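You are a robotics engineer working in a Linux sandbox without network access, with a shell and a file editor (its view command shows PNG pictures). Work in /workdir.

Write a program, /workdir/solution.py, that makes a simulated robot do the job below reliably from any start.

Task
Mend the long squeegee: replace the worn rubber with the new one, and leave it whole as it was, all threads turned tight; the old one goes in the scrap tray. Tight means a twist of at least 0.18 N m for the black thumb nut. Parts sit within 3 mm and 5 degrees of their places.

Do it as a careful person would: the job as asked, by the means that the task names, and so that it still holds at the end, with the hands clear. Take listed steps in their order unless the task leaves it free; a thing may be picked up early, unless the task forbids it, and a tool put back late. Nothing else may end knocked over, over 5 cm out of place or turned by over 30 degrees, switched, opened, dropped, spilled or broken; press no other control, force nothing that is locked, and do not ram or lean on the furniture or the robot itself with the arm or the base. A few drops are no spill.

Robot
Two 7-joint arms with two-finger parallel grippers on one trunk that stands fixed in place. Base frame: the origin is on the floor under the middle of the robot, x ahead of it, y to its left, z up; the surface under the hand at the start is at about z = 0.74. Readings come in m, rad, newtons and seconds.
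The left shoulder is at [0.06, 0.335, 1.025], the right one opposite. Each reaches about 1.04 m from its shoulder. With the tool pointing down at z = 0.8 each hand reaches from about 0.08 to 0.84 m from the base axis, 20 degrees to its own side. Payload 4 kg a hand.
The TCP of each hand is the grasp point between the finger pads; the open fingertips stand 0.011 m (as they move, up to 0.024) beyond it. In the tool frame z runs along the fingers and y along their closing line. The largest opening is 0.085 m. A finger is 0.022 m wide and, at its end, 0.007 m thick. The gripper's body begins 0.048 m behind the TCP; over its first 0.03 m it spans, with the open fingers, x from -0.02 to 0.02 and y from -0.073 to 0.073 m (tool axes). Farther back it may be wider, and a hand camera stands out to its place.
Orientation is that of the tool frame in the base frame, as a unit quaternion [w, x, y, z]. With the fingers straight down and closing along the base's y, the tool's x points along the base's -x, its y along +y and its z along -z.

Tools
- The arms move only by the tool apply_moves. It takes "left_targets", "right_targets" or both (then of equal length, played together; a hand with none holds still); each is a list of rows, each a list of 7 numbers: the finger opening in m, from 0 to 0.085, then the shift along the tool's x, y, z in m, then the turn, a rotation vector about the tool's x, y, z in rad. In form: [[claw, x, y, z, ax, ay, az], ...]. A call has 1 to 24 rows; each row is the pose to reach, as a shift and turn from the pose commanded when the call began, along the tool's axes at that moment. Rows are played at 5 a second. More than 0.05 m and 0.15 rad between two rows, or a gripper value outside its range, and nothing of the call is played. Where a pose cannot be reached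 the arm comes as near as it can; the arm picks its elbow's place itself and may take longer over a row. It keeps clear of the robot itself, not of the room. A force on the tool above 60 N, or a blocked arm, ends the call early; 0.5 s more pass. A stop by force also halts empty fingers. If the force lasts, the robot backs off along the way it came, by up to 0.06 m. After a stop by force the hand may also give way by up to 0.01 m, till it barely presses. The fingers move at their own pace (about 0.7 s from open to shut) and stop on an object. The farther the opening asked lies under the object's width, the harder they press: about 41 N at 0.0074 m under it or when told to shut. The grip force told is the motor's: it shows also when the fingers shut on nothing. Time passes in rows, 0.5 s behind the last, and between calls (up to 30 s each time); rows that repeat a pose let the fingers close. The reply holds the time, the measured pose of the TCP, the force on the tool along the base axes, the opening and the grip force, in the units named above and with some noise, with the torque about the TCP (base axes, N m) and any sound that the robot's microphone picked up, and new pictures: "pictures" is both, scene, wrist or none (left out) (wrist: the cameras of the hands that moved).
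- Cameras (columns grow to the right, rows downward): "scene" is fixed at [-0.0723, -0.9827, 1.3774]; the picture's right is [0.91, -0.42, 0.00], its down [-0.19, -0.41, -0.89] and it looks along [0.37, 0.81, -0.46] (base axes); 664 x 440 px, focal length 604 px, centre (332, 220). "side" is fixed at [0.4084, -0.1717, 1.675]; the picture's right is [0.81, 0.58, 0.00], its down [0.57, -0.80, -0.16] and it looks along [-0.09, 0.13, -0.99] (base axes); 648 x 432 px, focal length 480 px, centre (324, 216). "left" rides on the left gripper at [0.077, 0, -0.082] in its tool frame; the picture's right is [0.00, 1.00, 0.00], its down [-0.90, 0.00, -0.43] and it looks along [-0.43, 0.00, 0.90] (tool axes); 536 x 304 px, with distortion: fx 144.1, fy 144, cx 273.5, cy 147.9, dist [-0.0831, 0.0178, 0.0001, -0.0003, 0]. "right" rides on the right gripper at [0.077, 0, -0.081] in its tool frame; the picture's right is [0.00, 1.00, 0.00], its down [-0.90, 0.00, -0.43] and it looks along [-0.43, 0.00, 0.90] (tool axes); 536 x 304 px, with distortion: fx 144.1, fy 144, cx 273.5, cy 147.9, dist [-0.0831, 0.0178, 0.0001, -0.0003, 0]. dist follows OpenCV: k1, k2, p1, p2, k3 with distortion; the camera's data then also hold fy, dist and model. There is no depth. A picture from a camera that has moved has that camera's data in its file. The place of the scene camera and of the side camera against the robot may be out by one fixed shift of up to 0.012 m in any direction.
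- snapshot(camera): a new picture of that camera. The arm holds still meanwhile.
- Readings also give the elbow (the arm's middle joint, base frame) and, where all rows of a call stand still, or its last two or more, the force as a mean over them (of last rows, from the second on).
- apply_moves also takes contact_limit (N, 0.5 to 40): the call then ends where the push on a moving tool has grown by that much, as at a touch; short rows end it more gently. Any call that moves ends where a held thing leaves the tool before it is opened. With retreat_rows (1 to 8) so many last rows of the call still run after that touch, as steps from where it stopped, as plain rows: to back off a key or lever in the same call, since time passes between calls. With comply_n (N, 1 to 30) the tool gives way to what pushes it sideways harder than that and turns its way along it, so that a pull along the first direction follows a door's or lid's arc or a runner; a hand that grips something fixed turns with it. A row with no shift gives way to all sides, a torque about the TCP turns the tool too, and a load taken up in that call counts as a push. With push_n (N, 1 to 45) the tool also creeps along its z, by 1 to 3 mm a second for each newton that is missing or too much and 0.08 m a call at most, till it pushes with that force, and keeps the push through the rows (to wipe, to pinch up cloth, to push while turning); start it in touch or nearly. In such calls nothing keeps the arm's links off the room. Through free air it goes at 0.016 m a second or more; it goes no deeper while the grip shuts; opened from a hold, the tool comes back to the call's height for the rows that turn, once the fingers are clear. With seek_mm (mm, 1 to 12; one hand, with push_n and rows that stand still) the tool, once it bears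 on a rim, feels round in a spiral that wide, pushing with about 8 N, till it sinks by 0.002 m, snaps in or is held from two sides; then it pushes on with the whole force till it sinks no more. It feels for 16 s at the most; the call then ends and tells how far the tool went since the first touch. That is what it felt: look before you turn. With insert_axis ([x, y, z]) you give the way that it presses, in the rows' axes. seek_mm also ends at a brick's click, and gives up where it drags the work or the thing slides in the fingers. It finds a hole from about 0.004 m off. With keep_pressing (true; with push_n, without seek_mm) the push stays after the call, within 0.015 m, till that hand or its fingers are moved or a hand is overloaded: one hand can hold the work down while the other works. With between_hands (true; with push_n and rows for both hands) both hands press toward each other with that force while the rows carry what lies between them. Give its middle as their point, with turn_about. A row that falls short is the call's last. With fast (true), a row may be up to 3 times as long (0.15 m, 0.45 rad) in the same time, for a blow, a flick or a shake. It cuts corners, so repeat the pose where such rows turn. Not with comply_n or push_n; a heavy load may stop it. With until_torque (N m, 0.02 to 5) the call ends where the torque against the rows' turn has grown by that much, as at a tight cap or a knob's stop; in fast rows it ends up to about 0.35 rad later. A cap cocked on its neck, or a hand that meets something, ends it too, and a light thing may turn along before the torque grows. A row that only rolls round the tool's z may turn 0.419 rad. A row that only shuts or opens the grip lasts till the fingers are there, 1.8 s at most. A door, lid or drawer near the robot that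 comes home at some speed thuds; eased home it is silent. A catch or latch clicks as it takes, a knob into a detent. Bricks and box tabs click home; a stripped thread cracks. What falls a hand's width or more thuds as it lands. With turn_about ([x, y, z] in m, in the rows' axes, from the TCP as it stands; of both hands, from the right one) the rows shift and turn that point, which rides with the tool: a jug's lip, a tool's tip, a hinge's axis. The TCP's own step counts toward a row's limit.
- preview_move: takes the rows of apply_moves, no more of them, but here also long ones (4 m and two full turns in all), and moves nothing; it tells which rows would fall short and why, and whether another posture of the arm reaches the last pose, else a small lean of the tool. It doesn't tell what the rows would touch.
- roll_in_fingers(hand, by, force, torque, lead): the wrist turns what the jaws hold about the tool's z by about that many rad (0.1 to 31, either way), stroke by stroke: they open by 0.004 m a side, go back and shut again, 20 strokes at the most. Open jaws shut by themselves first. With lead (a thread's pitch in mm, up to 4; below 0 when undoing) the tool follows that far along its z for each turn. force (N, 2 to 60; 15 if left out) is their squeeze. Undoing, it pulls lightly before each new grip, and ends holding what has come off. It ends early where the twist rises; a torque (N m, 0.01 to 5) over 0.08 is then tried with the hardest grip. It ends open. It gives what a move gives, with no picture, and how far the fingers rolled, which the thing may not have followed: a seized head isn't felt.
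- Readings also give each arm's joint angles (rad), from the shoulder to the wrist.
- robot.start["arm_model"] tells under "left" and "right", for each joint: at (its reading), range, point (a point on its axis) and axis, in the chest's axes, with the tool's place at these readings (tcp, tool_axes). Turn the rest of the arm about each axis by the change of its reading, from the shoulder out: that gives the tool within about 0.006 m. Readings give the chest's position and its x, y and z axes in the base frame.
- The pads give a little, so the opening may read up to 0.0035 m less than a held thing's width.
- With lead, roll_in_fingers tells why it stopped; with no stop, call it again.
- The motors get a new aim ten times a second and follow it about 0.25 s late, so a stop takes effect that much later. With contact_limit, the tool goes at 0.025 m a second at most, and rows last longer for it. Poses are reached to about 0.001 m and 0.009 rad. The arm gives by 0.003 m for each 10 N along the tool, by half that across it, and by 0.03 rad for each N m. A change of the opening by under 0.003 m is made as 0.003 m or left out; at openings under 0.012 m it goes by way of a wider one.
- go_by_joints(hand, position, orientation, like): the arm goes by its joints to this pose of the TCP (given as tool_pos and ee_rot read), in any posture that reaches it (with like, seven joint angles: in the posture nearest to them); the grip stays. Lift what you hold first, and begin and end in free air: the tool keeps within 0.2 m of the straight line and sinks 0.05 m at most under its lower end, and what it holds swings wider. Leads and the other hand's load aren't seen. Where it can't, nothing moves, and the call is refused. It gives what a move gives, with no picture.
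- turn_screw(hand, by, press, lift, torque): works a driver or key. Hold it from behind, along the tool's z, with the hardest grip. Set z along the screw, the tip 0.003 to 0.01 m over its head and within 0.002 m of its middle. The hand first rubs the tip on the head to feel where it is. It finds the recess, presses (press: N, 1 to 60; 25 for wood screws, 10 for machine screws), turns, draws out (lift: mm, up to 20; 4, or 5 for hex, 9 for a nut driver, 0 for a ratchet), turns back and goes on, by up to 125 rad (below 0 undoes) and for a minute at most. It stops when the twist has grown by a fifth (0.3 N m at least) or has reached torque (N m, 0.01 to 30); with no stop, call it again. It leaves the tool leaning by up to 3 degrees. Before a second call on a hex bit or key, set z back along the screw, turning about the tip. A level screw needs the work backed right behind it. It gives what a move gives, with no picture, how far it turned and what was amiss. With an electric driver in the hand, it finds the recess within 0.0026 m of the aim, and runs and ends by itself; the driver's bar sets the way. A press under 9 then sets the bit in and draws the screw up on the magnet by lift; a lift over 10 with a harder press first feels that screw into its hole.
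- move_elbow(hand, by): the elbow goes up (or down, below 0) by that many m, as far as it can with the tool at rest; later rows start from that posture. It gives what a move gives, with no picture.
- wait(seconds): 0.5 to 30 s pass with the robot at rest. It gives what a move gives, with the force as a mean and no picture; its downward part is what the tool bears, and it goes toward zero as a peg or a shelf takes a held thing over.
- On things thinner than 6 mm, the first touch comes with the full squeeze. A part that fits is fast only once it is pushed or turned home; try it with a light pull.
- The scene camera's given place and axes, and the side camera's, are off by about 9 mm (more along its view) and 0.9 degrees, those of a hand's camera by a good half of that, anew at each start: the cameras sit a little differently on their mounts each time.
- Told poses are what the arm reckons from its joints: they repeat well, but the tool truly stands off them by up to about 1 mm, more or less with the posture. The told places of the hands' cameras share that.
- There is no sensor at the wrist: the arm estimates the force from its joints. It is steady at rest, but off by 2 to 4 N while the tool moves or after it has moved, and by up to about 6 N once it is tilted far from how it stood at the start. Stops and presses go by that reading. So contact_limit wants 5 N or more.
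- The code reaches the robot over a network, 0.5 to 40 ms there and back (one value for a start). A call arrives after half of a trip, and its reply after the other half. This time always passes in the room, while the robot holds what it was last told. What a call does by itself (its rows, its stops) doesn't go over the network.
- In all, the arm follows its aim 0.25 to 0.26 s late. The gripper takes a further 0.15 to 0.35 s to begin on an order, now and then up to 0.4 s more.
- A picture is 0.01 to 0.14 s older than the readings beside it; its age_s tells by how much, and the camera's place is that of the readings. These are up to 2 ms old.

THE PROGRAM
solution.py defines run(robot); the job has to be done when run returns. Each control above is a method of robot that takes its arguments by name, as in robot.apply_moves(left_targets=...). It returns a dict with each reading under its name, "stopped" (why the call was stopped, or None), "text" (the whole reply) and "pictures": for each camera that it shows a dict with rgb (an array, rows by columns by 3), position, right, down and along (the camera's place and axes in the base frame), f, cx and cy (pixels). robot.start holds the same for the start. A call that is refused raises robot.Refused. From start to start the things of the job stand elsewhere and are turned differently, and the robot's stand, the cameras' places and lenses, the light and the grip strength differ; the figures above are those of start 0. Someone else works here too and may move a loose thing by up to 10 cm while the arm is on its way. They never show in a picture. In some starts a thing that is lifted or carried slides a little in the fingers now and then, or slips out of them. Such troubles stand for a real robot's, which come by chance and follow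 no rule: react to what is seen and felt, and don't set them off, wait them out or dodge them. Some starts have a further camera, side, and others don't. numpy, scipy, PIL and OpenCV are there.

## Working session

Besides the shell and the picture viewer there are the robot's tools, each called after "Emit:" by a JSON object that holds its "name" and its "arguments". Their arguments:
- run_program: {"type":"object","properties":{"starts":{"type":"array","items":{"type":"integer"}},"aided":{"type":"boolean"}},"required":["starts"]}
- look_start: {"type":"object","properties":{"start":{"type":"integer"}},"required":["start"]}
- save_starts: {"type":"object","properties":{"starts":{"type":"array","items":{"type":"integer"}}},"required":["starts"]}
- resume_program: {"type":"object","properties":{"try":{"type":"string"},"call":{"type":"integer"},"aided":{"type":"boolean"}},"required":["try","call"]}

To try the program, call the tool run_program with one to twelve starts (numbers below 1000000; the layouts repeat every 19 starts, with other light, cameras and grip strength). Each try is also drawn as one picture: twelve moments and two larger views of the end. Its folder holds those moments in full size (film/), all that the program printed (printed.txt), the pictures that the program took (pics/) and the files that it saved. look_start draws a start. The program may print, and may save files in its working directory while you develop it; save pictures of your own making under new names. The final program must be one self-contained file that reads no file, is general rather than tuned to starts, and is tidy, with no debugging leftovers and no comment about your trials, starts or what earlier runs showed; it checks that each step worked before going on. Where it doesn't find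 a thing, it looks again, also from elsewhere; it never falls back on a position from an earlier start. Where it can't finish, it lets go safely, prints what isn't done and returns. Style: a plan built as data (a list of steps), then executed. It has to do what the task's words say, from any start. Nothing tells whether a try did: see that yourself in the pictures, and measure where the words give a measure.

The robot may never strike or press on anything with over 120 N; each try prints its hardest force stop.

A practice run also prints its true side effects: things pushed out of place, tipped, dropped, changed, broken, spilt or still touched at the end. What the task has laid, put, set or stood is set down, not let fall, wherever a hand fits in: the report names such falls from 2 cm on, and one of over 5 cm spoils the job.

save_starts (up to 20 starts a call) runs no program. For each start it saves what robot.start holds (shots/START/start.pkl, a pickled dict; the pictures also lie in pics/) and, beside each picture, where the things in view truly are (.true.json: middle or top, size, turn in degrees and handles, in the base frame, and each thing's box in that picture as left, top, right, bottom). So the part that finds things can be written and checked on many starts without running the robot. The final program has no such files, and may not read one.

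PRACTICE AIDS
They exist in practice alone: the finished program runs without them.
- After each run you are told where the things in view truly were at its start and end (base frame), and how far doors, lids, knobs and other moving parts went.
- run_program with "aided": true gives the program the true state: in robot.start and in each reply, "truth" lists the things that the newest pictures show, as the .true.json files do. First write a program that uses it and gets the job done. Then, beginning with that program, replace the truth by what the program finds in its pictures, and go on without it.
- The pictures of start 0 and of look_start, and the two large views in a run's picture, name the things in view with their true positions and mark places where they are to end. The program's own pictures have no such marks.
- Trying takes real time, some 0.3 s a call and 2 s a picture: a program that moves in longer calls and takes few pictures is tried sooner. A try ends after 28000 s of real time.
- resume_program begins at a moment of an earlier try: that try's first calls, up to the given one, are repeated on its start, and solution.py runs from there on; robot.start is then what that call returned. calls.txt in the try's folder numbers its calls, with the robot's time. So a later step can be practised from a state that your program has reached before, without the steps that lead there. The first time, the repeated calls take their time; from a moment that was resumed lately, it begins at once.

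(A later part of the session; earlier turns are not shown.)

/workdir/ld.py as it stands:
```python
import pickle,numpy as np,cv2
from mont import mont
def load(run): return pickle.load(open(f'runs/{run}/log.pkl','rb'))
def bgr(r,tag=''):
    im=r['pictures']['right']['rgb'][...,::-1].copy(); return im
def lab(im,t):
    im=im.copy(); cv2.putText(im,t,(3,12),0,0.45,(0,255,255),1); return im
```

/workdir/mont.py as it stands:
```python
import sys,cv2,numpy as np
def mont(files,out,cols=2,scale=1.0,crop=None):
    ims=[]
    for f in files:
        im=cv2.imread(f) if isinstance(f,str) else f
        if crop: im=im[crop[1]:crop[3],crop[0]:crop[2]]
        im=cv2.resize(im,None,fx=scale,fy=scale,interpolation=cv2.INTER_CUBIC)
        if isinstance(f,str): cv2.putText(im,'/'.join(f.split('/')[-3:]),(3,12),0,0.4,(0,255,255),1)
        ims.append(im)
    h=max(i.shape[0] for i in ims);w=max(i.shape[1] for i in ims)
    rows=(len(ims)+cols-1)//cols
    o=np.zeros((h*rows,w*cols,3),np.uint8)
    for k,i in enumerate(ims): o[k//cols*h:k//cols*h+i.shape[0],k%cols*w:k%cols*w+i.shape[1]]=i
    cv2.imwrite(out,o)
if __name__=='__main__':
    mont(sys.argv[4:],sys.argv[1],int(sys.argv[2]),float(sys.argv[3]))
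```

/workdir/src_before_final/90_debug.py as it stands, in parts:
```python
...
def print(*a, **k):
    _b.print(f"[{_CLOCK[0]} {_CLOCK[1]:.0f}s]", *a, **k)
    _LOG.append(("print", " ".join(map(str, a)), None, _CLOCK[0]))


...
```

Emit:
{"name": "run_program", "arguments": {"starts": [56,57,58,59,60,61,62,63,64,65,66,67]}}

```text
start 56: the program ran to its end; ended at 1014 s after 557 calls; force stops 0; side effects: none; picture: runs/033_start56/film.png
truly, at the start (base frame, m): new rubber middle [0.341, 0.16, 0.744], turned 89.0 degrees; clamp bar middle [0.48, -0.06, 0.775], turned -90.0 degrees; black thumb nut middle [0.48, 0.01, 0.786], turned -90.0 degrees; black thumb nut middle [0.48, -0.06, 0.786], turned -90.0 degrees; black thumb nut middle [0.48, -0.13, 0.786], turned -90.0 degrees; worn rubber middle [0.469, -0.06, 0.766], turned -90.0 degrees; scrap top [0.329, -0.114, 0.744], turned -91.0 degrees; yellow mesh panel middle [0.515, 0.313, 0.75], turned 0.0 degrees; red frame clip middle [0.374, 0.315, 0.748], turned -90.0 degrees; green bundle middle [0.465, -0.4, 0.748], turned 0.0 degrees; red frame clip middle [0.374, 0.375, 0.748], turned -90.0 degrees; squeegee leaflet middle [0.734, -0.012, 0.873], turned -91.0 degrees; long squeegee middle [0.513, -0.06, 0.768], turned -90.0 degrees; red frame clip middle [0.306, 0.315, 0.748], turned -90.0 degrees; scrap tray middle [0.329, -0.114, 0.752], turned -91.0 degrees; red frame clip middle [0.306, 0.375, 0.748], turned -90.0 degrees
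truly, at the end (base frame, m): new rubber middle [0.47, -0.06, 0.766], turned -90.0 degrees; clamp bar middle [0.481, -0.06, 0.775], turned -90.0 degrees; black thumb nut middle [0.481, 0.011, 0.786], turned 39.0 degrees; black thumb nut middle [0.48, -0.059, 0.786], turned 31.0 degrees; black thumb nut middle [0.48, -0.129, 0.786], turned 30.0 degrees; worn rubber middle [0.331, -0.113, 0.748], turned -90.0 degrees; scrap top [0.329, -0.114, 0.744], turned -91.0 degrees; corner pin middle [0.335, 0.513, 0.76], turned -90.0 degrees; corner pin middle [0.335, 0.469, 0.76], turned -90.0 degrees; red frame clip middle [0.374, 0.375, 0.748], turned -90.0 degrees; red frame clip middle [0.306, 0.375, 0.748], turned -90.0 degrees; red frame clip middle [0.374, 0.315, 0.748], turned -90.0 degrees; red frame clip middle [0.306, 0.315, 0.748], turned -90.0 degrees; long frame bar middle [0.507, 0.69, 0.75], turned 0.0 degrees; short frame bar middle [0.357, 0.75, 0.75], turned -90.0 degrees; short frame bar middle [0.305, 0.75, 0.75], turned -90.0 degrees
Done: get the arms ready
Done: find the squeegee
Done: find the new rubber
Done: find the scrap tray
Done: unscrew nut 1 and lay it aside
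Done: unscrew nut 2 and lay it aside
Done: unscrew nut 3 and lay it aside
Done: take off the clamp bar
Done: put the worn rubber in the scrap tray
Done: fit the new rubber
Done: put back the clamp bar
The nut is tight with 0.48 N m.
Done: screw nut 3 on tight
The nut is tight with 0.47 N m.
Done: screw nut 2 on tight
The nut is tight with 0.40 N m.
Done: screw nut 1 on tight
Done: look the squeegee over
Done: see that the worn rubber is in the scrap tray
Done: take the hand clear

start 57: the program ran to its end; ended at 1010 s after 571 calls; force stops 0; side effects: none; picture: runs/033_start57/film.png
truly, at the start (base frame, m): new rubber middle [0.341, 0.087, 0.744], turned -96.0 degrees; clamp bar middle [0.48, -0.06, 0.775], turned -90.0 degrees; black thumb nut middle [0.48, 0.01, 0.786], turned -90.0 degrees; black thumb nut middle [0.48, -0.06, 0.786], turned -90.0 degrees; black thumb nut middle [0.48, -0.13, 0.786], turned -90.0 degrees; worn rubber middle [0.469, -0.06, 0.766], turned -90.0 degrees; scrap top [0.334, -0.181, 0.744], turned -93.0 degrees; yellow mesh panel middle [0.515, 0.313, 0.75], turned 0.0 degrees; squeegee leaflet middle [0.692, -0.059, 0.873], turned -87.0 degrees; long squeegee middle [0.513, -0.06, 0.768], turned -90.0 degrees; green bundle middle [0.465, -0.4, 0.748], turned 0.0 degrees; scrap tray middle [0.334, -0.181, 0.752], turned -93.0 degrees; red frame clip middle [0.374, 0.315, 0.748], turned -90.0 degrees; orange bundle middle [0.465, -0.475, 0.748], turned 0.0 degrees; red frame clip middle [0.374, 0.375, 0.748], turned -90.0 degrees; red frame clip middle [0.306, 0.315, 0.748], turned -90.0 degrees
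truly, at the end (base frame, m): new rubber middle [0.469, -0.059, 0.766], turned -90.0 degrees; clamp bar middle [0.481, -0.058, 0.775], turned -90.0 degrees; black thumb nut middle [0.481, 0.011, 0.786], turned 31.0 degrees; black thumb nut middle [0.48, -0.059, 0.786], turned 20.0 degrees; black thumb nut middle [0.48, -0.129, 0.786], turned 26.0 degrees; worn rubber middle [0.334, -0.181, 0.748], turned -93.0 degrees; scrap top [0.334, -0.181, 0.744], turned -93.0 degrees; corner pin middle [0.335, 0.513, 0.76], turned -90.0 degrees; corner pin middle [0.335, 0.469, 0.76], turned -90.0 degrees; red frame clip middle [0.374, 0.375, 0.748], turned -90.0 degrees; red frame clip middle [0.306, 0.375, 0.748], turned -90.0 degrees; red frame clip middle [0.374, 0.315, 0.748], turned -90.0 degrees; red frame clip middle [0.306, 0.315, 0.748], turned -90.0 degrees; long frame bar middle [0.507, 0.69, 0.75], turned 0.0 degrees; short frame bar middle [0.357, 0.75, 0.75], turned -90.0 degrees; short frame bar middle [0.305, 0.75, 0.75], turned -90.0 degrees
Done: get the arms ready
Done: find the squeegee
Done: find the new rubber
Done: find the scrap tray
Done: unscrew nut 1 and lay it aside
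Done: unscrew nut 2 and lay it aside
Done: unscrew nut 3 and lay it aside
Done: take off the clamp bar
Done: put the worn rubber in the scrap tray
Done: fit the new rubber
Done: put back the clamp bar
The nut is tight with 0.40 N m.
Done: screw nut 3 on tight
The nut is tight with 0.45 N m.
Done: screw nut 2 on tight
The nut is tight with 0.43 N m.
Done: screw nut 1 on tight
Done: look the squeegee over
Done: see that the worn rubber is in the scrap tray
Done: take the hand clear

start 58: the program ran to its end; ended at 1026 s after 565 calls; force stops 0; side effects: none; picture: runs/033_start58/film.png
truly, at the start (base frame, m): new rubber middle [0.351, 0.142, 0.744], turned 115.0 degrees; clamp bar middle [0.48, -0.06, 0.775], turned -90.0 degrees; black thumb nut middle [0.48, 0.01, 0.786], turned -90.0 degrees; black thumb nut middle [0.48, -0.06, 0.786], turned -90.0 degrees; black thumb nut middle [0.48, -0.13, 0.786], turned -90.0 degrees; worn rubber middle [0.469, -0.06, 0.766], turned -90.0 degrees; scrap top [0.336, -0.185, 0.744], turned -100.0 degrees; long squeegee middle [0.513, -0.06, 0.768], turned -90.0 degrees; scrap tray middle [0.336, -0.185, 0.752], turned -100.0 degrees; green bundle middle [0.465, -0.4, 0.748], turned 0.0 degrees; orange bundle middle [0.465, -0.475, 0.748], turned 0.0 degrees; squeegee leaflet middle [0.716, 0.055, 0.873], turned -92.0 degrees; yellow mesh panel middle [0.515, 0.313, 0.75], turned 0.0 degrees; red frame clip middle [0.374, 0.315, 0.748], turned -90.0 degrees; red frame clip middle [0.306, 0.315, 0.748], turned -90.0 degrees; white sample box left side middle [0.466, -0.557, 0.741], turned to 0.0 degrees (shut 90.0, open 0.0)
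truly, at the end (base frame, m): new rubber middle [0.469, -0.06, 0.766], turned -90.0 degrees; clamp bar middle [0.48, -0.06, 0.775], turned -90.0 degrees; black thumb nut middle [0.481, 0.011, 0.786], turned 29.0 degrees; black thumb nut middle [0.48, -0.059, 0.786], turned 37.0 degrees; black thumb nut middle [0.48, -0.129, 0.786], turned 31.0 degrees; worn rubber middle [0.337, -0.185, 0.748], turned -100.0 degrees; scrap top [0.336, -0.185, 0.744], turned -100.0 degrees; corner pin middle [0.335, 0.513, 0.76], turned -90.0 degrees; corner pin middle [0.335, 0.469, 0.76], turned -90.0 degrees; red frame clip middle [0.374, 0.375, 0.748], turned -90.0 degrees; red frame clip middle [0.306, 0.375, 0.748], turned -90.0 degrees; red frame clip middle [0.374, 0.315, 0.748], turned -90.0 degrees; red frame clip middle [0.306, 0.315, 0.748], turned -90.0 degrees; long frame bar middle [0.507, 0.69, 0.75], turned 0.0 degrees; short frame bar middle [0.357, 0.75, 0.75], turned -90.0 degrees; short frame bar middle [0.305, 0.75, 0.75], turned -90.0 degrees
truly, parts that move: white sample box left side turns from 90 (shut) to 0 (open) degrees: 0 at the start, 0 to 0 on the way, 0 at the end; white sample box left back ear turns from 90 (shut) to 0 (open) degrees: 0 at the start, 0 to 0 on the way, 0 at the end
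Done: get the arms ready
Done: find the squeegee
Done: find the new rubber
Done: find the scrap tray
Done: unscrew nut 1 and lay it aside
Done: unscrew nut 2 and lay it aside
Done: unscrew nut 3 and lay it aside
Done: take off the clamp bar
Done: put the worn rubber in the scrap tray
Done: fit the new rubber
Done: put back the clamp bar
The nut is tight with 0.58 N m.
Done: screw nut 3 on tight
The nut is tight with 0.51 N m.
Done: screw nut 2 on tight
The nut is tight with 0.50 N m.
Done: screw nut 1 on tight
Done: look the squeegee over
Done: see that the worn rubber is in the scrap tray
Done: take the hand clear

start 59: the program ran to its end; ended at 1032 s after 582 calls; force stops 0; side effects: none; picture: runs/033_start59/film.png
truly, at the start (base frame, m): new rubber middle [0.358, 0.095, 0.744], turned 2.0 degrees; clamp bar middle [0.43, -0.11, 0.775], turned -90.0 degrees; black thumb nut middle [0.43, -0.04, 0.786], turned -90.0 degrees; black thumb nut middle [0.43, -0.11, 0.786], turned -90.0 degrees; black thumb nut middle [0.43, -0.18, 0.786], turned -90.0 degrees; worn rubber middle [0.419, -0.11, 0.766], turned -90.0 degrees; scrap top [0.267, -0.195, 0.744], turned -94.0 degrees; green bundle middle [0.415, -0.45, 0.748], turned 0.0 degrees; orange bundle middle [0.415, -0.525, 0.748], turned 0.0 degrees; white sample box left back ear middle [0.503, -0.607, 0.741], turned to 0.0 degrees (shut 90.0, open 0.0); white sample box left side middle [0.416, -0.607, 0.741], turned to 0.0 degrees (shut 90.0, open 0.0); white sample box left lid wing middle [0.59, -0.618, 0.741], turned to 0.0 degrees (shut 90.0, open 0.0); yellow mesh panel middle [0.465, 0.263, 0.75], turned 0.0 degrees; white sample box left front ear middle [0.328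, -0.607, 0.741], turned to -0.0 degrees (shut 90.0, open 0.0); long squeegee middle [0.463, -0.11, 0.768], turned -90.0 degrees; red frame clip middle [0.324, 0.265, 0.748], turned -90.0 degrees
truly, at the end (base frame, m): new rubber middle [0.42, -0.11, 0.766], turned -90.0 degrees; clamp bar middle [0.43, -0.11, 0.775], turned -90.0 degrees; black thumb nut middle [0.431, -0.04, 0.786], turned 23.0 degrees; black thumb nut middle [0.43, -0.11, 0.786], turned 24.0 degrees; black thumb nut middle [0.43, -0.18, 0.786], turned 26.0 degrees; worn rubber middle [0.271, -0.196, 0.748], turned -94.0 degrees; scrap top [0.269, -0.195, 0.744], turned -94.0 degrees; corner pin middle [0.285, 0.463, 0.76], turned -90.0 degrees; corner pin middle [0.285, 0.419, 0.76], turned -90.0 degrees; long frame bar middle [0.457, 0.64, 0.75], turned 0.0 degrees; short frame bar middle [0.307, 0.7, 0.75], turned -90.0 degrees; red frame clip middle [0.324, 0.325, 0.748], turned -90.0 degrees; long frame bar middle [0.457, 0.692, 0.75], turned 0.0 degrees; short frame bar middle [0.255, 0.7, 0.75], turned -90.0 degrees; red frame clip middle [0.256, 0.325, 0.748], turned -90.0 degrees; red frame clip middle [0.324, 0.265, 0.748], turned -90.0 degrees
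truly, parts that move: white sample box left back ear turns from 90 (shut) to 0 (open) degrees: 0 at the start, 0 to 0 on the way, 0 at the end; white sample box left side turns from 90 (shut) to 0 (open) degrees: 0 at the start, 0 to 0 on the way, 0 at the end; white sample box left lid wing turns from 90 (shut) to 0 (open) degrees: 0 at the start, 0 to 0 on the way, 0 at the end; white sample box left front ear turns from 90 (shut) to 0 (open) degrees: -0 at the start, -0 to -0 on the way, -0 at the end
Done: get the arms ready
Done: find the squeegee
Done: find the new rubber
Done: find the scrap tray
Done: unscrew nut 1 and lay it aside
Done: unscrew nut 2 and lay it aside
Done: unscrew nut 3 and lay it aside
Done: take off the clamp bar
Done: put the worn rubber in the scrap tray
Done: fit the new rubber
Done: put back the clamp bar
The nut is tight with 0.63 N m.
Done: screw nut 3 on tight
The nut is tight with 0.46 N m.
Done: screw nut 2 on tight
The nut is tight with 0.46 N m.
Done: screw nut 1 on tight
Done: look the squeegee over
Done: see that the worn rubber is in the scrap tray
Done: take the hand clear

start 60: the program ran to its end; ended at 1050 s after 571 calls; force stops 0; side effects: none; picture: runs/033_start60/film.png
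truly, at the start (base frame, m): new rubber middle [0.376, 0.055, 0.744], turned -121.0 degrees; clamp bar middle [0.48, -0.11, 0.775], turned -90.0 degrees; black thumb nut middle [0.48, -0.04, 0.786], turned -90.0 degrees; black thumb nut middle [0.48, -0.11, 0.786], turned -90.0 degrees; black thumb nut middle [0.48, -0.18, 0.786], turned -90.0 degrees; worn rubber middle [0.469, -0.11, 0.766], turned -90.0 degrees; scrap top [0.355, -0.244, 0.744], turned -94.0 degrees; green bundle middle [0.465, -0.45, 0.748], turned 0.0 degrees; yellow mesh panel middle [0.515, 0.263, 0.75], turned 0.0 degrees; orange bundle middle [0.465, -0.525, 0.748], turned 0.0 degrees; long squeegee middle [0.513, -0.11, 0.768], turned -90.0 degrees; scrap tray middle [0.355, -0.244, 0.752], turned -94.0 degrees; red frame clip middle [0.374, 0.265, 0.748], turned -90.0 degrees; squeegee leaflet middle [0.756, -0.095, 0.873], turned -99.0 degrees; white sample box left side middle [0.466, -0.607, 0.741], turned to 0.0 degrees (shut 90.0, open 0.0); white sample box left front ear middle [0.378, -0.607, 0.741], turned to -0.0 degrees (shut 90.0, open 0.0)
truly, at the end (base frame, m): new rubber middle [0.469, -0.109, 0.766], turned -90.0 degrees; clamp bar middle [0.48, -0.109, 0.775], turned -90.0 degrees; black thumb nut middle [0.481, -0.039, 0.786], turned 25.0 degrees; black thumb nut middle [0.48, -0.109, 0.786], turned 18.0 degrees; black thumb nut middle [0.48, -0.179, 0.786], turned 21.0 degrees; worn rubber middle [0.354, -0.245, 0.748], turned -94.0 degrees; scrap top [0.355, -0.244, 0.744], turned -94.0 degrees; corner pin middle [0.335, 0.463, 0.76], turned -90.0 degrees; corner pin middle [0.335, 0.419, 0.76], turned -90.0 degrees; short frame bar middle [0.357, 0.7, 0.75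], turned -90.0 degrees; short frame bar middle [0.305, 0.7, 0.75], turned -90.0 degrees; long frame bar middle [0.507, 0.64, 0.75], turned 0.0 degrees; red frame clip middle [0.374, 0.325, 0.748], turned -90.0 degrees; red frame clip middle [0.306, 0.325, 0.748], turned -90.0 degrees; long frame bar middle [0.507, 0.692, 0.75], turned 0.0 degrees; red frame clip middle [0.374, 0.265, 0.748], turned -90.0 degrees
truly, parts that move: white sample box left side turns from 90 (shut) to 0 (open) degrees: 0 at the start, 0 to 0 on the way, 0 at the end; white sample box left front ear turns from 90 (shut) to 0 (open) degrees: -0 at the start, -0 to -0 on the way, -0 at the end; white sample box left back ear turns from 90 (shut) to 0 (open) degrees: 0 at the start, 0 to 0 on the way, 0 at the end
Done: get the arms ready
Done: find the squeegee
Done: find the new rubber
Done: find the scrap tray
Done: unscrew nut 1 and lay it aside
Done: unscrew nut 2 and lay it aside
Done: unscrew nut 3 and lay it aside
Done: take off the clamp bar
Done: put the worn rubber in the scrap tray
Done: fit the new rubber
Done: put back the clamp bar
The nut is tight with 0.41 N m.
Done: screw nut 3 on tight
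The nut is tight with 0.40 N m.
Done: screw nut 2 on tight
The nut is tight with 0.52 N m.
Done: screw nut 1 on tight
Done: look the squeegee over
Done: see that the worn rubber is in the scrap tray
Done: take the hand clear

start 61: the program ran to its end; ended at 1043 s after 592 calls; force stops 0; side effects: none; picture: runs/033_start61/film.png
truly, at the start (base frame, m): new rubber middle [0.409, 0.2, 0.744], turned -164.0 degrees; clamp bar middle [0.43, -0.01, 0.775], turned -90.0 degrees; black thumb nut middle [0.43, 0.06, 0.786], turned -90.0 degrees; black thumb nut middle [0.43, -0.01, 0.786], turned -90.0 degrees; black thumb nut middle [0.43, -0.08, 0.786], turned -90.0 degrees; worn rubber middle [0.419, -0.01, 0.766], turned -90.0 degrees; scrap top [0.285, -0.109, 0.744], turned -87.0 degrees; squeegee leaflet middle [0.705, -0.043, 0.873], turned -82.0 degrees; long squeegee middle [0.463, -0.01, 0.768], turned -90.0 degrees; yellow mesh panel middle [0.465, 0.363, 0.75], turned 0.0 degrees; green bundle middle [0.415, -0.35, 0.748], turned 0.0 degrees; scrap tray middle [0.285, -0.109, 0.752], turned -87.0 degrees; red frame clip middle [0.324, 0.365, 0.748], turned -90.0 degrees; orange bundle middle [0.415, -0.425, 0.748], turned 0.0 degrees; red frame clip middle [0.324, 0.425, 0.748], turned -90.0 degrees; red frame clip middle [0.256, 0.365, 0.748], turned -90.0 degrees
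truly, at the end (base frame, m): new rubber middle [0.419, -0.01, 0.766], turned -90.0 degrees; clamp bar middle [0.43, -0.01, 0.775], turned -90.0 degrees; black thumb nut middle [0.43, 0.06, 0.786], turned 26.0 degrees; black thumb nut middle [0.43, -0.01, 0.786], turned 11.0 degrees; black thumb nut middle [0.43, -0.08, 0.786], turned -27.0 degrees; worn rubber middle [0.283, -0.108, 0.748], turned -87.0 degrees; scrap top [0.284, -0.109, 0.744], turned -87.0 degrees; corner pin middle [0.285, 0.519, 0.76], turned -90.0 degrees; corner pin middle [0.285, 0.563, 0.76], turned -90.0 degrees; red frame clip middle [0.324, 0.425, 0.748], turned -90.0 degrees; red frame clip middle [0.256, 0.425, 0.748], turned -90.0 degrees; red frame clip middle [0.324, 0.365, 0.748], turned -90.0 degrees; red frame clip middle [0.256, 0.365, 0.748], turned -90.0 degrees; yellow mesh panel middle [0.465, 0.363, 0.75], turned 0.0 degrees; long frame bar middle [0.457, 0.74, 0.75], turned 0.0 degrees; silkscreen leaflet middle [0.694, 0.575, 0.873], turned -90.0 degrees
Done: get the arms ready
Done: find the squeegee
Done: find the new rubber
Done: find the scrap tray
Done: unscrew nut 1 and lay it aside
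Done: unscrew nut 2 and lay it aside
Done: unscrew nut 3 and lay it aside
Done: take off the clamp bar
Done: put the worn rubber in the scrap tray
Done: fit the new rubber
Done: put back the clamp bar
The nut is tight with 0.48 N m.
Done: screw nut 3 on tight
The nut is tight with 0.63 N m.
Done: screw nut 2 on tight
Trying again: the nut has slid in the fingers.
The nut is tight with 0.72 N m.
Done: screw nut 1 on tight
Done: look the squeegee over
Done: see that the worn rubber is in the scrap tray
Done: take the hand clear

start 62: the program ran to its end; ended at 1017 s after 555 calls; force stops 0; side effects: none; picture: runs/033_start62/film.png
truly, at the start (base frame, m): new rubber middle [0.381, 0.149, 0.744], turned 96.0 degrees; clamp bar middle [0.48, -0.06, 0.775], turned -90.0 degrees; black thumb nut middle [0.48, 0.01, 0.786], turned -90.0 degrees; black thumb nut middle [0.48, -0.06, 0.786], turned -90.0 degrees; black thumb nut middle [0.48, -0.13, 0.786], turned -90.0 degrees; worn rubber middle [0.469, -0.06, 0.766], turned -90.0 degrees; scrap top [0.359, -0.159, 0.744], turned -84.0 degrees; green bundle middle [0.465, -0.4, 0.748], turned 0.0 degrees; scrap tray middle [0.359, -0.159, 0.752], turned -84.0 degrees; red frame clip middle [0.374, 0.315, 0.748], turned -90.0 degrees; orange bundle middle [0.465, -0.475, 0.748], turned 0.0 degrees; yellow mesh panel middle [0.515, 0.313, 0.75], turned 0.0 degrees; red frame clip middle [0.306, 0.315, 0.748], turned -90.0 degrees; long squeegee middle [0.513, -0.06, 0.768], turned -90.0 degrees; red frame clip middle [0.374, 0.375, 0.748], turned -90.0 degrees; red frame clip middle [0.306, 0.375, 0.748], turned -90.0 degrees
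truly, at the end (base frame, m): new rubber middle [0.469, -0.06, 0.766], turned -90.0 degrees; clamp bar middle [0.481, -0.061, 0.775], turned -90.0 degrees; black thumb nut middle [0.481, 0.01, 0.786], turned 28.0 degrees; black thumb nut middle [0.48, -0.06, 0.786], turned 24.0 degrees; black thumb nut middle [0.48, -0.13, 0.786], turned 13.0 degrees; worn rubber middle [0.358, -0.159, 0.748], turned -84.0 degrees; scrap top [0.359, -0.159, 0.744], turned -84.0 degrees; corner pin middle [0.335, 0.513, 0.76], turned -90.0 degrees; corner pin middle [0.335, 0.469, 0.76], turned -90.0 degrees; red frame clip middle [0.374, 0.375, 0.748], turned -90.0 degrees; red frame clip middle [0.306, 0.375, 0.748], turned -90.0 degrees; red frame clip middle [0.374, 0.315, 0.748], turned -90.0 degrees; red frame clip middle [0.306, 0.315, 0.748], turned -90.0 degrees; long frame bar middle [0.507, 0.69, 0.75], turned 0.0 degrees; short frame bar middle [0.357, 0.75, 0.75], turned -90.0 degrees; short frame bar middle [0.305, 0.75, 0.75], turned -90.0 degrees
Done: get the arms ready
Done: find the squeegee
Done: find the new rubber
Done: find the scrap tray
Done: unscrew nut 1 and lay it aside
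Done: unscrew nut 2 and lay it aside
Done: unscrew nut 3 and lay it aside
Done: take off the clamp bar
Done: put the worn rubber in the scrap tray
Done: fit the new rubber
Done: put back the clamp bar
The nut is tight with 0.59 N m.
Done: screw nut 3 on tight
The nut is tight with 0.45 N m.
Done: screw nut 2 on tight
The nut is tight with 0.46 N m.
Done: screw nut 1 on tight
Done: look the squeegee over
Done: see that the worn rubber is in the scrap tray
Done: take the hand clear

start 63: the program ran to its end; ended at 1136 s after 635 calls; force stops 0; side effects: none; picture: runs/033_start63/film.png
truly, at the start (base frame, m): new rubber middle [0.367, 0.177, 0.744], turned 80.0 degrees; clamp bar middle [0.48, -0.06, 0.775], turned -90.0 degrees; black thumb nut middle [0.48, 0.01, 0.786], turned -90.0 degrees; black thumb nut middle [0.48, -0.06, 0.786], turned -90.0 degrees; black thumb nut middle [0.48, -0.13, 0.786], turned -90.0 degrees; worn rubber middle [0.469, -0.06, 0.766], turned -90.0 degrees; scrap top [0.346, -0.17, 0.744], turned -74.0 degrees; yellow mesh panel middle [0.515, 0.313, 0.75], turned 0.0 degrees; long squeegee middle [0.513, -0.06, 0.768], turned -90.0 degrees; red frame clip middle [0.374, 0.315, 0.748], turned -90.0 degrees; green bundle middle [0.465, -0.4, 0.748], turned 0.0 degrees; scrap tray middle [0.346, -0.17, 0.752], turned -74.0 degrees; squeegee leaflet middle [0.737, -0.073, 0.873], turned -108.0 degrees; red frame clip middle [0.374, 0.375, 0.748], turned -90.0 degrees; red frame clip middle [0.306, 0.315, 0.748], turned -90.0 degrees; orange bundle middle [0.465, -0.475, 0.748], turned 0.0 degrees
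truly, at the end (base frame, m): new rubber middle [0.47, -0.06, 0.766], turned -90.0 degrees; clamp bar middle [0.481, -0.06, 0.775], turned -90.0 degrees; black thumb nut middle [0.481, 0.011, 0.786], turned 48.0 degrees; black thumb nut middle [0.48, -0.059, 0.786], turned 35.0 degrees; black thumb nut middle [0.48, -0.129, 0.786], turned 22.0 degrees; worn rubber middle [0.345, -0.169, 0.748], turned -75.0 degrees; scrap top [0.345, -0.17, 0.744], turned -74.0 degrees; corner pin middle [0.335, 0.513, 0.76], turned -90.0 degrees; corner pin middle [0.335, 0.469, 0.76], turned -90.0 degrees; red frame clip middle [0.374, 0.375, 0.748], turned -90.0 degrees; red frame clip middle [0.306, 0.375, 0.748], turned -90.0 degrees; red frame clip middle [0.374, 0.315, 0.748], turned -90.0 degrees; red frame clip middle [0.306, 0.315, 0.748], turned -90.0 degrees; long frame bar middle [0.507, 0.69, 0.75], turned 0.0 degrees; short frame bar middle [0.357, 0.75, 0.75], turned -90.0 degrees; short frame bar middle [0.305, 0.75, 0.75], turned -90.0 degrees
Done: get the arms ready
Done: find the squeegee
Done: find the new rubber
Done: find the scrap tray
Done: unscrew nut 1 and lay it aside
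Done: unscrew nut 2 and lay it aside
Done: unscrew nut 3 and lay it aside
Done: take off the clamp bar
Done: put the worn rubber in the scrap tray
Done: fit the new rubber
Trying again: the clamp bar slipped out of the fingers.
Trying again: the clamp bar slipped out of the fingers.
Done: put back the clamp bar
The nut is tight with 0.36 N m.
Done: screw nut 3 on tight
The nut is tight with 0.58 N m.
Done: screw nut 2 on tight
The nut is tight with 0.45 N m.
Done: screw nut 1 on tight
Done: look the squeegee over
Done: see that the worn rubber is in the scrap tray
Done: take the hand clear

start 64: the program ran to its end; ended at 1010 s after 535 calls; force stops 0; side effects: none; picture: runs/033_start64/film.png
truly, at the start (base frame, m): new rubber middle [0.307, 0.178, 0.744], turned -86.0 degrees; clamp bar middle [0.43, -0.01, 0.775], turned -90.0 degrees; black thumb nut middle [0.43, 0.06, 0.786], turned -90.0 degrees; black thumb nut middle [0.43, -0.01, 0.786], turned -90.0 degrees; black thumb nut middle [0.43, -0.08, 0.786], turned -90.0 degrees; worn rubber middle [0.419, -0.01, 0.766], turned -90.0 degrees; scrap top [0.307, -0.148, 0.744], turned -90.0 degrees; squeegee leaflet middle [0.677, 0.007, 0.873], turned -96.0 degrees; long squeegee middle [0.463, -0.01, 0.768], turned -90.0 degrees; green bundle middle [0.415, -0.35, 0.748], turned 0.0 degrees; yellow mesh panel middle [0.465, 0.363, 0.75], turned 0.0 degrees; scrap tray middle [0.307, -0.148, 0.752], turned -90.0 degrees; orange bundle middle [0.415, -0.425, 0.748], turned 0.0 degrees; red frame clip middle [0.324, 0.365, 0.748], turned -90.0 degrees; red frame clip middle [0.324, 0.425, 0.748], turned -90.0 degrees; red frame clip middle [0.256, 0.365, 0.748], turned -90.0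 degrees
truly, at the end (base frame, m): new rubber middle [0.419, -0.009, 0.766], turned -90.0 degrees; clamp bar middle [0.43, -0.008, 0.775], turned -90.0 degrees; black thumb nut middle [0.431, 0.061, 0.786], turned 24.0 degrees; black thumb nut middle [0.43, -0.009, 0.786], turned 34.0 degrees; black thumb nut middle [0.43, -0.079, 0.786], turned 30.0 degrees; worn rubber middle [0.31, -0.15, 0.748], turned -90.0 degrees; scrap top [0.308, -0.148, 0.744], turned -90.0 degrees; corner pin middle [0.285, 0.519, 0.76], turned -90.0 degrees; corner pin middle [0.285, 0.563, 0.76], turned -90.0 degrees; red frame clip middle [0.324, 0.425, 0.748], turned -90.0 degrees; red frame clip middle [0.256, 0.425, 0.748], turned -90.0 degrees; red frame clip middle [0.324, 0.365, 0.748], turned -90.0 degrees; red frame clip middle [0.256, 0.365, 0.748], turned -90.0 degrees; yellow mesh panel middle [0.465, 0.363, 0.75], turned 0.0 degrees; long frame bar middle [0.457, 0.74, 0.75], turned 0.0 degrees; scrap tray middle [0.308, -0.148, 0.752], turned -90.0 degrees
truly, parts that move: white sample box left back ear turns from 90 (shut) to 0 (open) degrees: 0 at the start, 0 to 0 on the way, 0 at the end
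Done: get the arms ready
Done: find the squeegee
Done: find the new rubber
Done: find the scrap tray
Done: unscrew nut 1 and lay it aside
Done: unscrew nut 2 and lay it aside
Done: unscrew nut 3 and lay it aside
Done: take off the clamp bar
Done: put the worn rubber in the scrap tray
Done: fit the new rubber
Done: put back the clamp bar
The nut is tight with 0.52 N m.
Done: screw nut 3 on tight
The nut is tight with 0.31 N m.
Done: screw nut 2 on tight
The nut is tight with 0.53 N m.
Done: screw nut 1 on tight
Done: look the squeegee over
Done: see that the worn rubber is in the scrap tray
Done: take the hand clear

start 65: the program ran to its end; ended at 1030 s after 543 calls; force stops 0; side effects: none; picture: runs/033_start65/film.png
truly, at the start (base frame, m): new rubber middle [0.417, 0.129, 0.744], turned 129.0 degrees; clamp bar middle [0.53, -0.01, 0.775], turned -90.0 degrees; black thumb nut middle [0.53, 0.06, 0.786], turned -90.0 degrees; black thumb nut middle [0.53, -0.01, 0.786], turned -90.0 degrees; black thumb nut middle [0.53, -0.08, 0.786], turned -90.0 degrees; worn rubber middle [0.519, -0.01, 0.766], turned -90.0 degrees; scrap top [0.387, -0.132, 0.744], turned -98.0 degrees; yellow mesh panel middle [0.565, 0.363, 0.75], turned 0.0 degrees; red frame clip middle [0.424, 0.365, 0.748], turned -90.0 degrees; red frame clip middle [0.424, 0.425, 0.748], turned -90.0 degrees; scrap tray middle [0.387, -0.132, 0.752], turned -98.0 degrees; red frame clip middle [0.356, 0.365, 0.748], turned -90.0 degrees; green bundle middle [0.515, -0.35, 0.748], turned 0.0 degrees; long squeegee middle [0.563, -0.01, 0.768], turned -90.0 degrees; red frame clip middle [0.356, 0.425, 0.748], turned -90.0 degrees; orange bundle middle [0.515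, -0.425, 0.748], turned 0.0 degrees
truly, at the end (base frame, m): new rubber middle [0.52, -0.01, 0.766], turned -90.0 degrees; clamp bar middle [0.53, -0.01, 0.775], turned -90.0 degrees; black thumb nut middle [0.531, 0.06, 0.786], turned 40.0 degrees; black thumb nut middle [0.53, -0.01, 0.786], turned 21.0 degrees; black thumb nut middle [0.53, -0.08, 0.786], turned 26.0 degrees; worn rubber middle [0.387, -0.131, 0.748], turned -98.0 degrees; scrap top [0.387, -0.132, 0.744], turned -98.0 degrees; corner pin middle [0.385, 0.519, 0.76], turned -90.0 degrees; corner pin middle [0.385, 0.563, 0.76], turned -90.0 degrees; red frame clip middle [0.356, 0.425, 0.748], turned -90.0 degrees; red frame clip middle [0.424, 0.425, 0.748], turned -90.0 degrees; red frame clip middle [0.356, 0.365, 0.748], turned -90.0 degrees; red frame clip middle [0.424, 0.365, 0.748], turned -90.0 degrees; scrap tray middle [0.387, -0.132, 0.752], turned -98.0 degrees; yellow mesh panel middle [0.565, 0.363, 0.75], turned 0.0 degrees; short frame bar middle [0.355, 0.8, 0.75], turned -90.0 degrees
Done: get the arms ready
Done: find the squeegee
Done: find the new rubber
Done: find the scrap tray
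Done: unscrew nut 1 and lay it aside
Done: unscrew nut 2 and lay it aside
Done: unscrew nut 3 and lay it aside
Done: take off the clamp bar
Done: put the worn rubber in the scrap tray
Done: fit the new rubber
Done: put back the clamp bar
The nut is tight with 0.34 N m.
Done: screw nut 3 on tight
The nut is tight with 0.57 N m.
Done: screw nut 2 on tight
The nut is tight with 0.34 N m.
Done: screw nut 1 on tight
Done: look the squeegee over
Done: see that the worn rubber is in the scrap tray
Done: take the hand clear

start 66: the program ran to its end; ended at 1102 s after 614 calls; force stops 0; side effects: none; picture: runs/033_start66/film.png
truly, at the start (base frame, m): new rubber middle [0.37, 0.104, 0.744], turned 97.0 degrees; clamp bar middle [0.53, -0.01, 0.775], turned -90.0 degrees; black thumb nut middle [0.53, 0.06, 0.786], turned -90.0 degrees; black thumb nut middle [0.53, -0.01, 0.786], turned -90.0 degrees; black thumb nut middle [0.53, -0.08, 0.786], turned -90.0 degrees; worn rubber middle [0.519, -0.01, 0.766], turned -90.0 degrees; scrap top [0.396, -0.14, 0.744], turned -90.0 degrees; long squeegee middle [0.563, -0.01, 0.768], turned -90.0 degrees; yellow mesh panel middle [0.565, 0.363, 0.75], turned 0.0 degrees; squeegee leaflet middle [0.748, 0.02, 0.873], turned -84.0 degrees; red frame clip middle [0.424, 0.365, 0.748], turned -90.0 degrees; green bundle middle [0.515, -0.35, 0.748], turned 0.0 degrees; red frame clip middle [0.356, 0.365, 0.748], turned -90.0 degrees; scrap tray middle [0.396, -0.14, 0.752], turned -90.0 degrees; red frame clip middle [0.424, 0.425, 0.748], turned -90.0 degrees; orange bundle middle [0.515, -0.425, 0.748], turned 0.0 degrees
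truly, at the end (base frame, m): new rubber middle [0.519, -0.009, 0.766], turned -90.0 degrees; clamp bar middle [0.53, -0.01, 0.775], turned -91.0 degrees; black thumb nut middle [0.531, 0.06, 0.786], turned 40.0 degrees; black thumb nut middle [0.53, -0.01, 0.786], turned 29.0 degrees; black thumb nut middle [0.53, -0.08, 0.786], turned 33.0 degrees; worn rubber middle [0.395, -0.14, 0.748], turned -91.0 degrees; scrap top [0.396, -0.14, 0.744], turned -90.0 degrees; corner pin middle [0.385, 0.519, 0.76], turned -90.0 degrees; corner pin middle [0.385, 0.563, 0.76], turned -90.0 degrees; red frame clip middle [0.356, 0.425, 0.748], turned -90.0 degrees; red frame clip middle [0.424, 0.425, 0.748], turned -90.0 degrees; red frame clip middle [0.356, 0.365, 0.748], turned -90.0 degrees; red frame clip middle [0.424, 0.365, 0.748], turned -90.0 degrees; scrap tray middle [0.396, -0.14, 0.752], turned -90.0 degrees; yellow mesh panel middle [0.565, 0.363, 0.75], turned 0.0 degrees; short frame bar middle [0.355, 0.8, 0.75], turned -90.0 degrees
truly, parts that move: white sample box left side turns from 90 (shut) to 0 (open) degrees: 0 at the start, 0 to 0 on the way, 0 at the end; white sample box left front ear turns from 90 (shut) to 0 (open) degrees: -0 at the start, -0 to -0 on the way, -0 at the end
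Done: get the arms ready
Done: find the squeegee
Done: find the new rubber
Done: find the scrap tray
Done: unscrew nut 1 and lay it aside
Done: unscrew nut 2 and lay it aside
Done: unscrew nut 3 and lay it aside
Done: take off the clamp bar
Done: put the worn rubber in the scrap tray
Done: fit the new rubber
Done: put back the clamp bar
The nut is tight with 0.42 N m.
Done: screw nut 3 on tight
The nut is tight with 0.32 N m.
Done: screw nut 2 on tight
Trying again: the nut is not where it was laid.
The nut is tight with 0.59 N m.
Done: screw nut 1 on tight
Done: look the squeegee over
Done: see that the worn rubber is in the scrap tray
Done: take the hand clear

start 67: the program ran to its end; ended at 1024 s after 569 calls; force stops 0; side effects: none; picture: runs/033_start67/film.png
truly, at the start (base frame, m): new rubber middle [0.319, 0.148, 0.744], turned 79.0 degrees; clamp bar middle [0.43, -0.01, 0.775], turned -90.0 degrees; black thumb nut middle [0.43, 0.06, 0.786], turned -90.0 degrees; black thumb nut middle [0.43, -0.01, 0.786], turned -90.0 degrees; black thumb nut middle [0.43, -0.08, 0.786], turned -90.0 degrees; worn rubber middle [0.419, -0.01, 0.766], turned -90.0 degrees; scrap top [0.299, -0.106, 0.744], turned -101.0 degrees; yellow mesh panel middle [0.465, 0.363, 0.75], turned 0.0 degrees; red frame clip middle [0.324, 0.365, 0.748], turned -90.0 degrees; red frame clip middle [0.324, 0.425, 0.748], turned -90.0 degrees; green bundle middle [0.415, -0.35, 0.748], turned 0.0 degrees; squeegee leaflet middle [0.717, 0.043, 0.873], turned -100.0 degrees; red frame clip middle [0.256, 0.365, 0.748], turned -90.0 degrees; scrap tray middle [0.299, -0.106, 0.752], turned -101.0 degrees; long squeegee middle [0.463, -0.01, 0.768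], turned -90.0 degrees; red frame clip middle [0.256, 0.425, 0.748], turned -90.0 degrees
truly, at the end (base frame, m): new rubber middle [0.419, -0.009, 0.766], turned -90.0 degrees; clamp bar middle [0.43, -0.009, 0.775], turned -90.0 degrees; black thumb nut middle [0.431, 0.061, 0.786], turned 40.0 degrees; black thumb nut middle [0.43, -0.009, 0.786], turned 33.0 degrees; black thumb nut middle [0.43, -0.079, 0.786], turned 25.0 degrees; worn rubber middle [0.299, -0.106, 0.748], turned -101.0 degrees; scrap top [0.299, -0.106, 0.744], turned -101.0 degrees; corner pin middle [0.285, 0.519, 0.76], turned -90.0 degrees; corner pin middle [0.285, 0.563, 0.76], turned -90.0 degrees; red frame clip middle [0.324, 0.425, 0.748], turned -90.0 degrees; red frame clip middle [0.256, 0.425, 0.748], turned -90.0 degrees; red frame clip middle [0.324, 0.365, 0.748], turned -90.0 degrees; red frame clip middle [0.256, 0.365, 0.748], turned -90.0 degrees; yellow mesh panel middle [0.465, 0.363, 0.75], turned 0.0 degrees; long frame bar middle [0.457, 0.74, 0.75], turned 0.0 degrees; silkscreen leaflet middle [0.693, 0.575, 0.873], turned -90.0 degrees
Done: get the arms ready
Done: find the squeegee
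Done: find the new rubber
Done: find the scrap tray
Done: unscrew nut 1 and lay it aside
Done: unscrew nut 2 and lay it aside
Done: unscrew nut 3 and lay it aside
Done: take off the clamp bar
Done: put the worn rubber in the scrap tray
Done: fit the new rubber
Done: put back the clamp bar
The nut is tight with 0.47 N m.
Done: screw nut 3 on tight
The nut is tight with 0.51 N m.
Done: screw nut 2 on tight
The nut is tight with 0.44 N m.
Done: screw nut 1 on tight
Done: look the squeegee over
Done: see that the worn rubber is in the scrap tray
Done: take the hand clear
```

View /workdir/runs/033_start63/film.png

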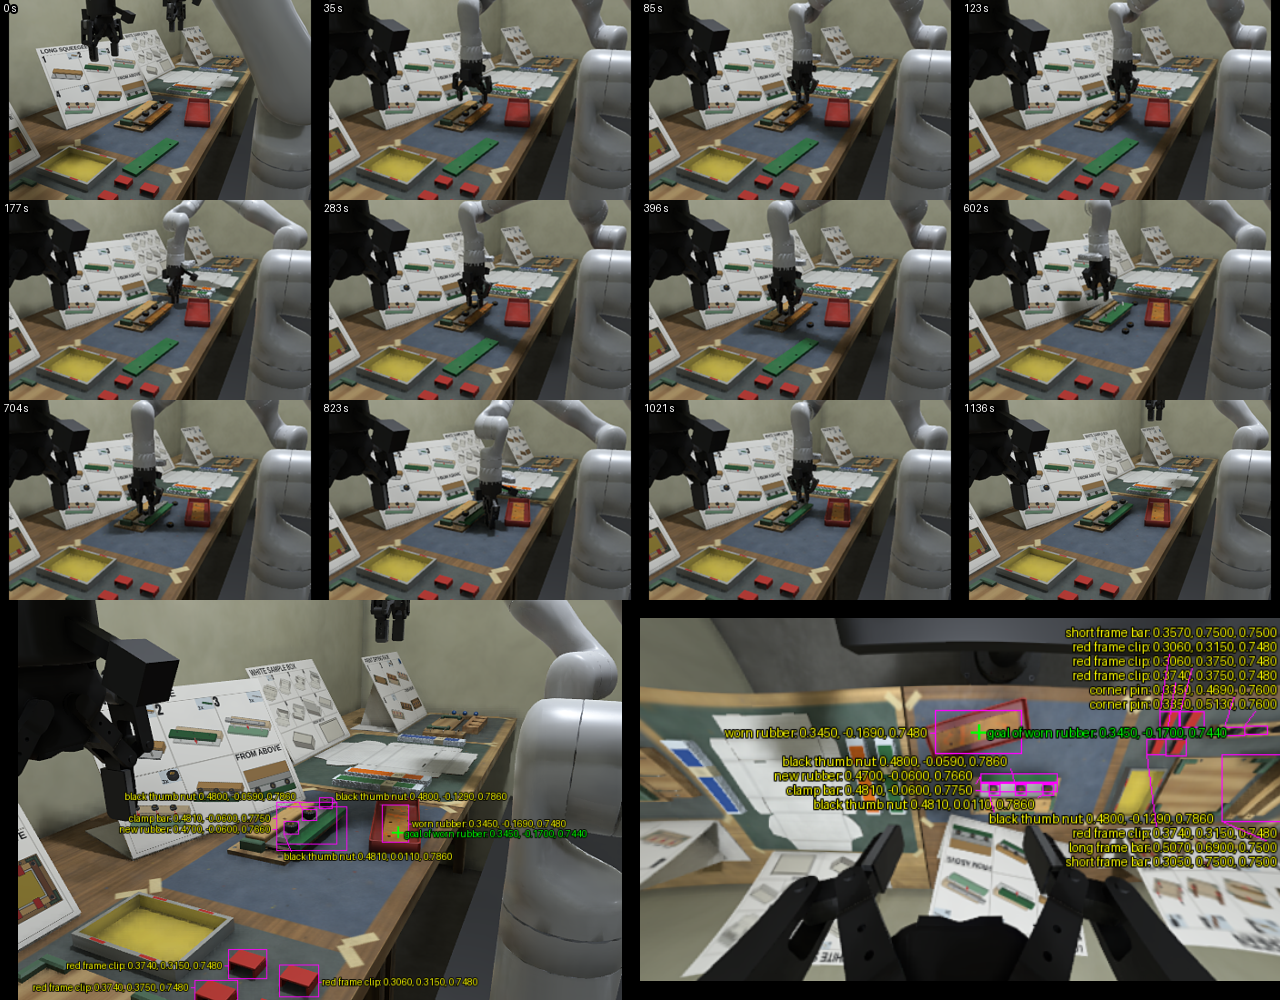

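```bash
cd /workdir && ls runs/033_start63 runs/033_start63/film | head -40; ls runs/033_start63/pics | tail -5; grep -n -i 'left the tool' runs/033_start63/calls.txt | cut -c1-200; tail -2 runs/033_start63/calls.txt | cut -c1-200; cmp solution.py final_v1.py && echo same
```

```text
runs/033_start63:
calls.txt
film
film.png
pics
printed.txt
solution.py

runs/033_start63/film:
00_0s.png
01_35s.png
02_85s.png
03_123s.png
04_177s.png
05_283s.png
06_396s.png
07_602s.png
08_704s.png
09_823s.png
10_1021s.png
11_1136s.png
687_right.png
690_right.json
690_right.png
693_right.json
693_right.png
634 1133.5 s apply_moves
635 1136.2 s apply_moves
same
```

```bash
cd /workdir && python3 - <<'E'
import glob,json,cv2,numpy as np
from mont import mont
from ld import lab
ims=[]
for d in sorted(glob.glob('runs/033_start*')):
    fs=sorted(glob.glob(d+'/pics/*_right.png'))
    pick=None
    for f in fs[::-1]:
        j=json.load(open(f[:-4]+'.json'))
        if abs(j['position'][2]-0.941)<0.008: pick=f; break
    im=cv2.imread(pick)[0:230,90:450]
    ims.append(lab(im,d[-7:]))
mont(ims,'v/a.png',4)
E
cat > solution.py <<'E'
def run(robot):
    r = robot.apply_moves(right_targets=[[0.08, 0, 0, 0, 0, 0, 0]], pictures="both")
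    for x in r["truth"]:
        if any(w in x["name"] for w in ("clamp bar", "rubber", "thumb nut")):
            print(x["name"], x["centre"], x["tilt"])
E
```

```text
(no output)
```

View /workdir/v/a.png

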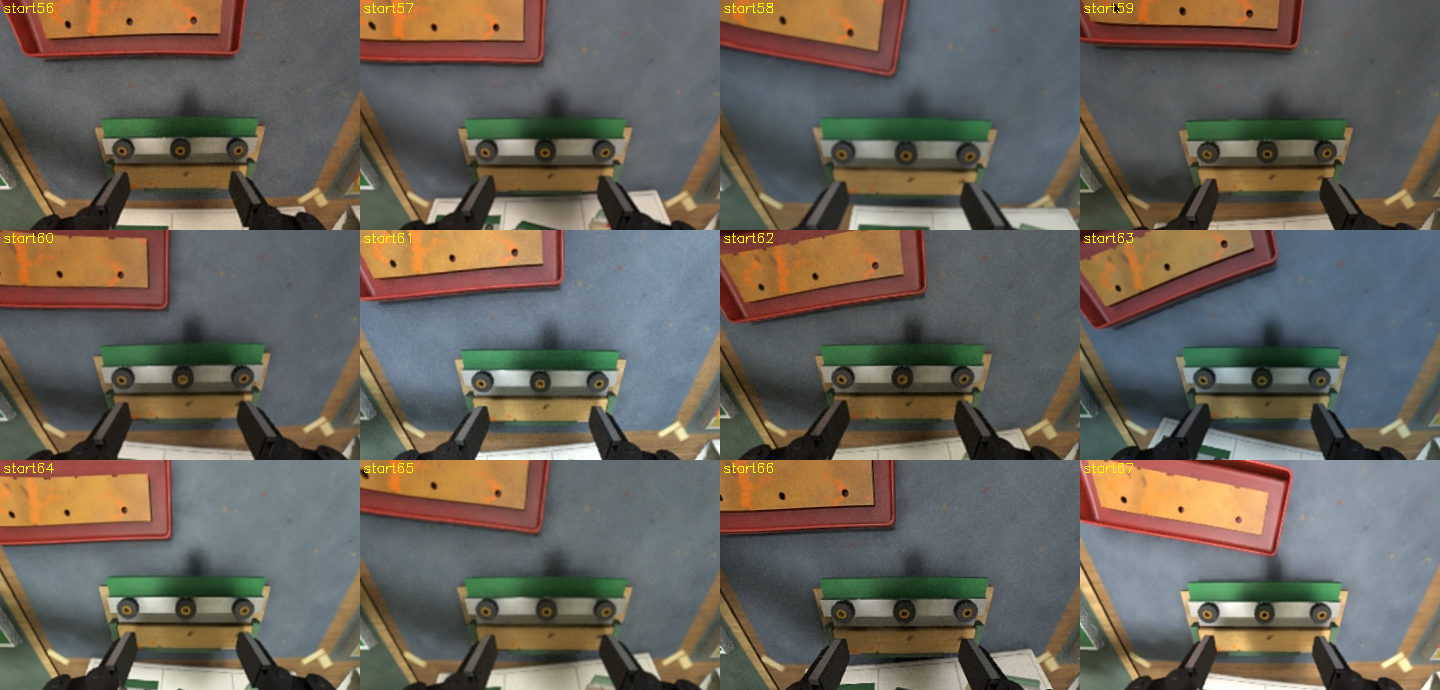

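Emit:
{"name": "resume_program", "arguments": {"try": "033_start63", "call": 635, "aided": true}}

```text
start 63: the program ran to its end; ended at 1137 s after 1 calls; force stops 0; side effects: none; picture: runs/034_start63/film.png
truly, at the start (base frame, m): new rubber middle [0.367, 0.177, 0.744], turned 80.0 degrees; clamp bar middle [0.48, -0.06, 0.775], turned -90.0 degrees; black thumb nut middle [0.48, 0.01, 0.786], turned -90.0 degrees; black thumb nut middle [0.48, -0.06, 0.786], turned -90.0 degrees; black thumb nut middle [0.48, -0.13, 0.786], turned -90.0 degrees; worn rubber middle [0.469, -0.06, 0.766], turned -90.0 degrees; scrap top [0.346, -0.17, 0.744], turned -74.0 degrees; yellow mesh panel middle [0.515, 0.313, 0.75], turned 0.0 degrees; long squeegee middle [0.513, -0.06, 0.768], turned -90.0 degrees; red frame clip middle [0.374, 0.315, 0.748], turned -90.0 degrees; green bundle middle [0.465, -0.4, 0.748], turned 0.0 degrees; scrap tray middle [0.346, -0.17, 0.752], turned -74.0 degrees; squeegee leaflet middle [0.737, -0.073, 0.873], turned -108.0 degrees; red frame clip middle [0.374, 0.375, 0.748], turned -90.0 degrees; red frame clip middle [0.306, 0.315, 0.748], turned -90.0 degrees; orange bundle middle [0.465, -0.475, 0.748], turned 0.0 degrees
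truly, at the end (base frame, m): new rubber middle [0.47, -0.06, 0.766], turned -90.0 degrees; clamp bar middle [0.481, -0.06, 0.775], turned -90.0 degrees; black thumb nut middle [0.481, 0.011, 0.786], turned 48.0 degrees; black thumb nut middle [0.48, -0.059, 0.786], turned 35.0 degrees; black thumb nut middle [0.48, -0.129, 0.786], turned 22.0 degrees; worn rubber middle [0.345, -0.169, 0.748], turned -75.0 degrees; scrap top [0.345, -0.17, 0.744], turned -74.0 degrees; corner pin middle [0.335, 0.513, 0.76], turned -90.0 degrees; corner pin middle [0.335, 0.469, 0.76], turned -90.0 degrees; red frame clip middle [0.374, 0.375, 0.748], turned -90.0 degrees; red frame clip middle [0.306, 0.375, 0.748], turned -90.0 degrees; red frame clip middle [0.374, 0.315, 0.748], turned -90.0 degrees; red frame clip middle [0.306, 0.315, 0.748], turned -90.0 degrees; long frame bar middle [0.507, 0.69, 0.75], turned 0.0 degrees; short frame bar middle [0.357, 0.75, 0.75], turned -90.0 degrees; short frame bar middle [0.305, 0.75, 0.75], turned -90.0 degrees
new rubber [0.47, -0.06, 0.766] 0
clamp bar [0.481, -0.06, 0.775] 0
black thumb nut [0.481, 0.011, 0.786] 0
black thumb nut [0.48, -0.059, 0.786] 0
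black thumb nut [0.48, -0.129, 0.786] 0
worn rubber [0.345, -0.169, 0.748] 0
```

```bash
cd /workdir && cp final_v1.py solution.py && cmp solution.py runs/033_start63/solution.py && echo restored
```

```text
restored
```

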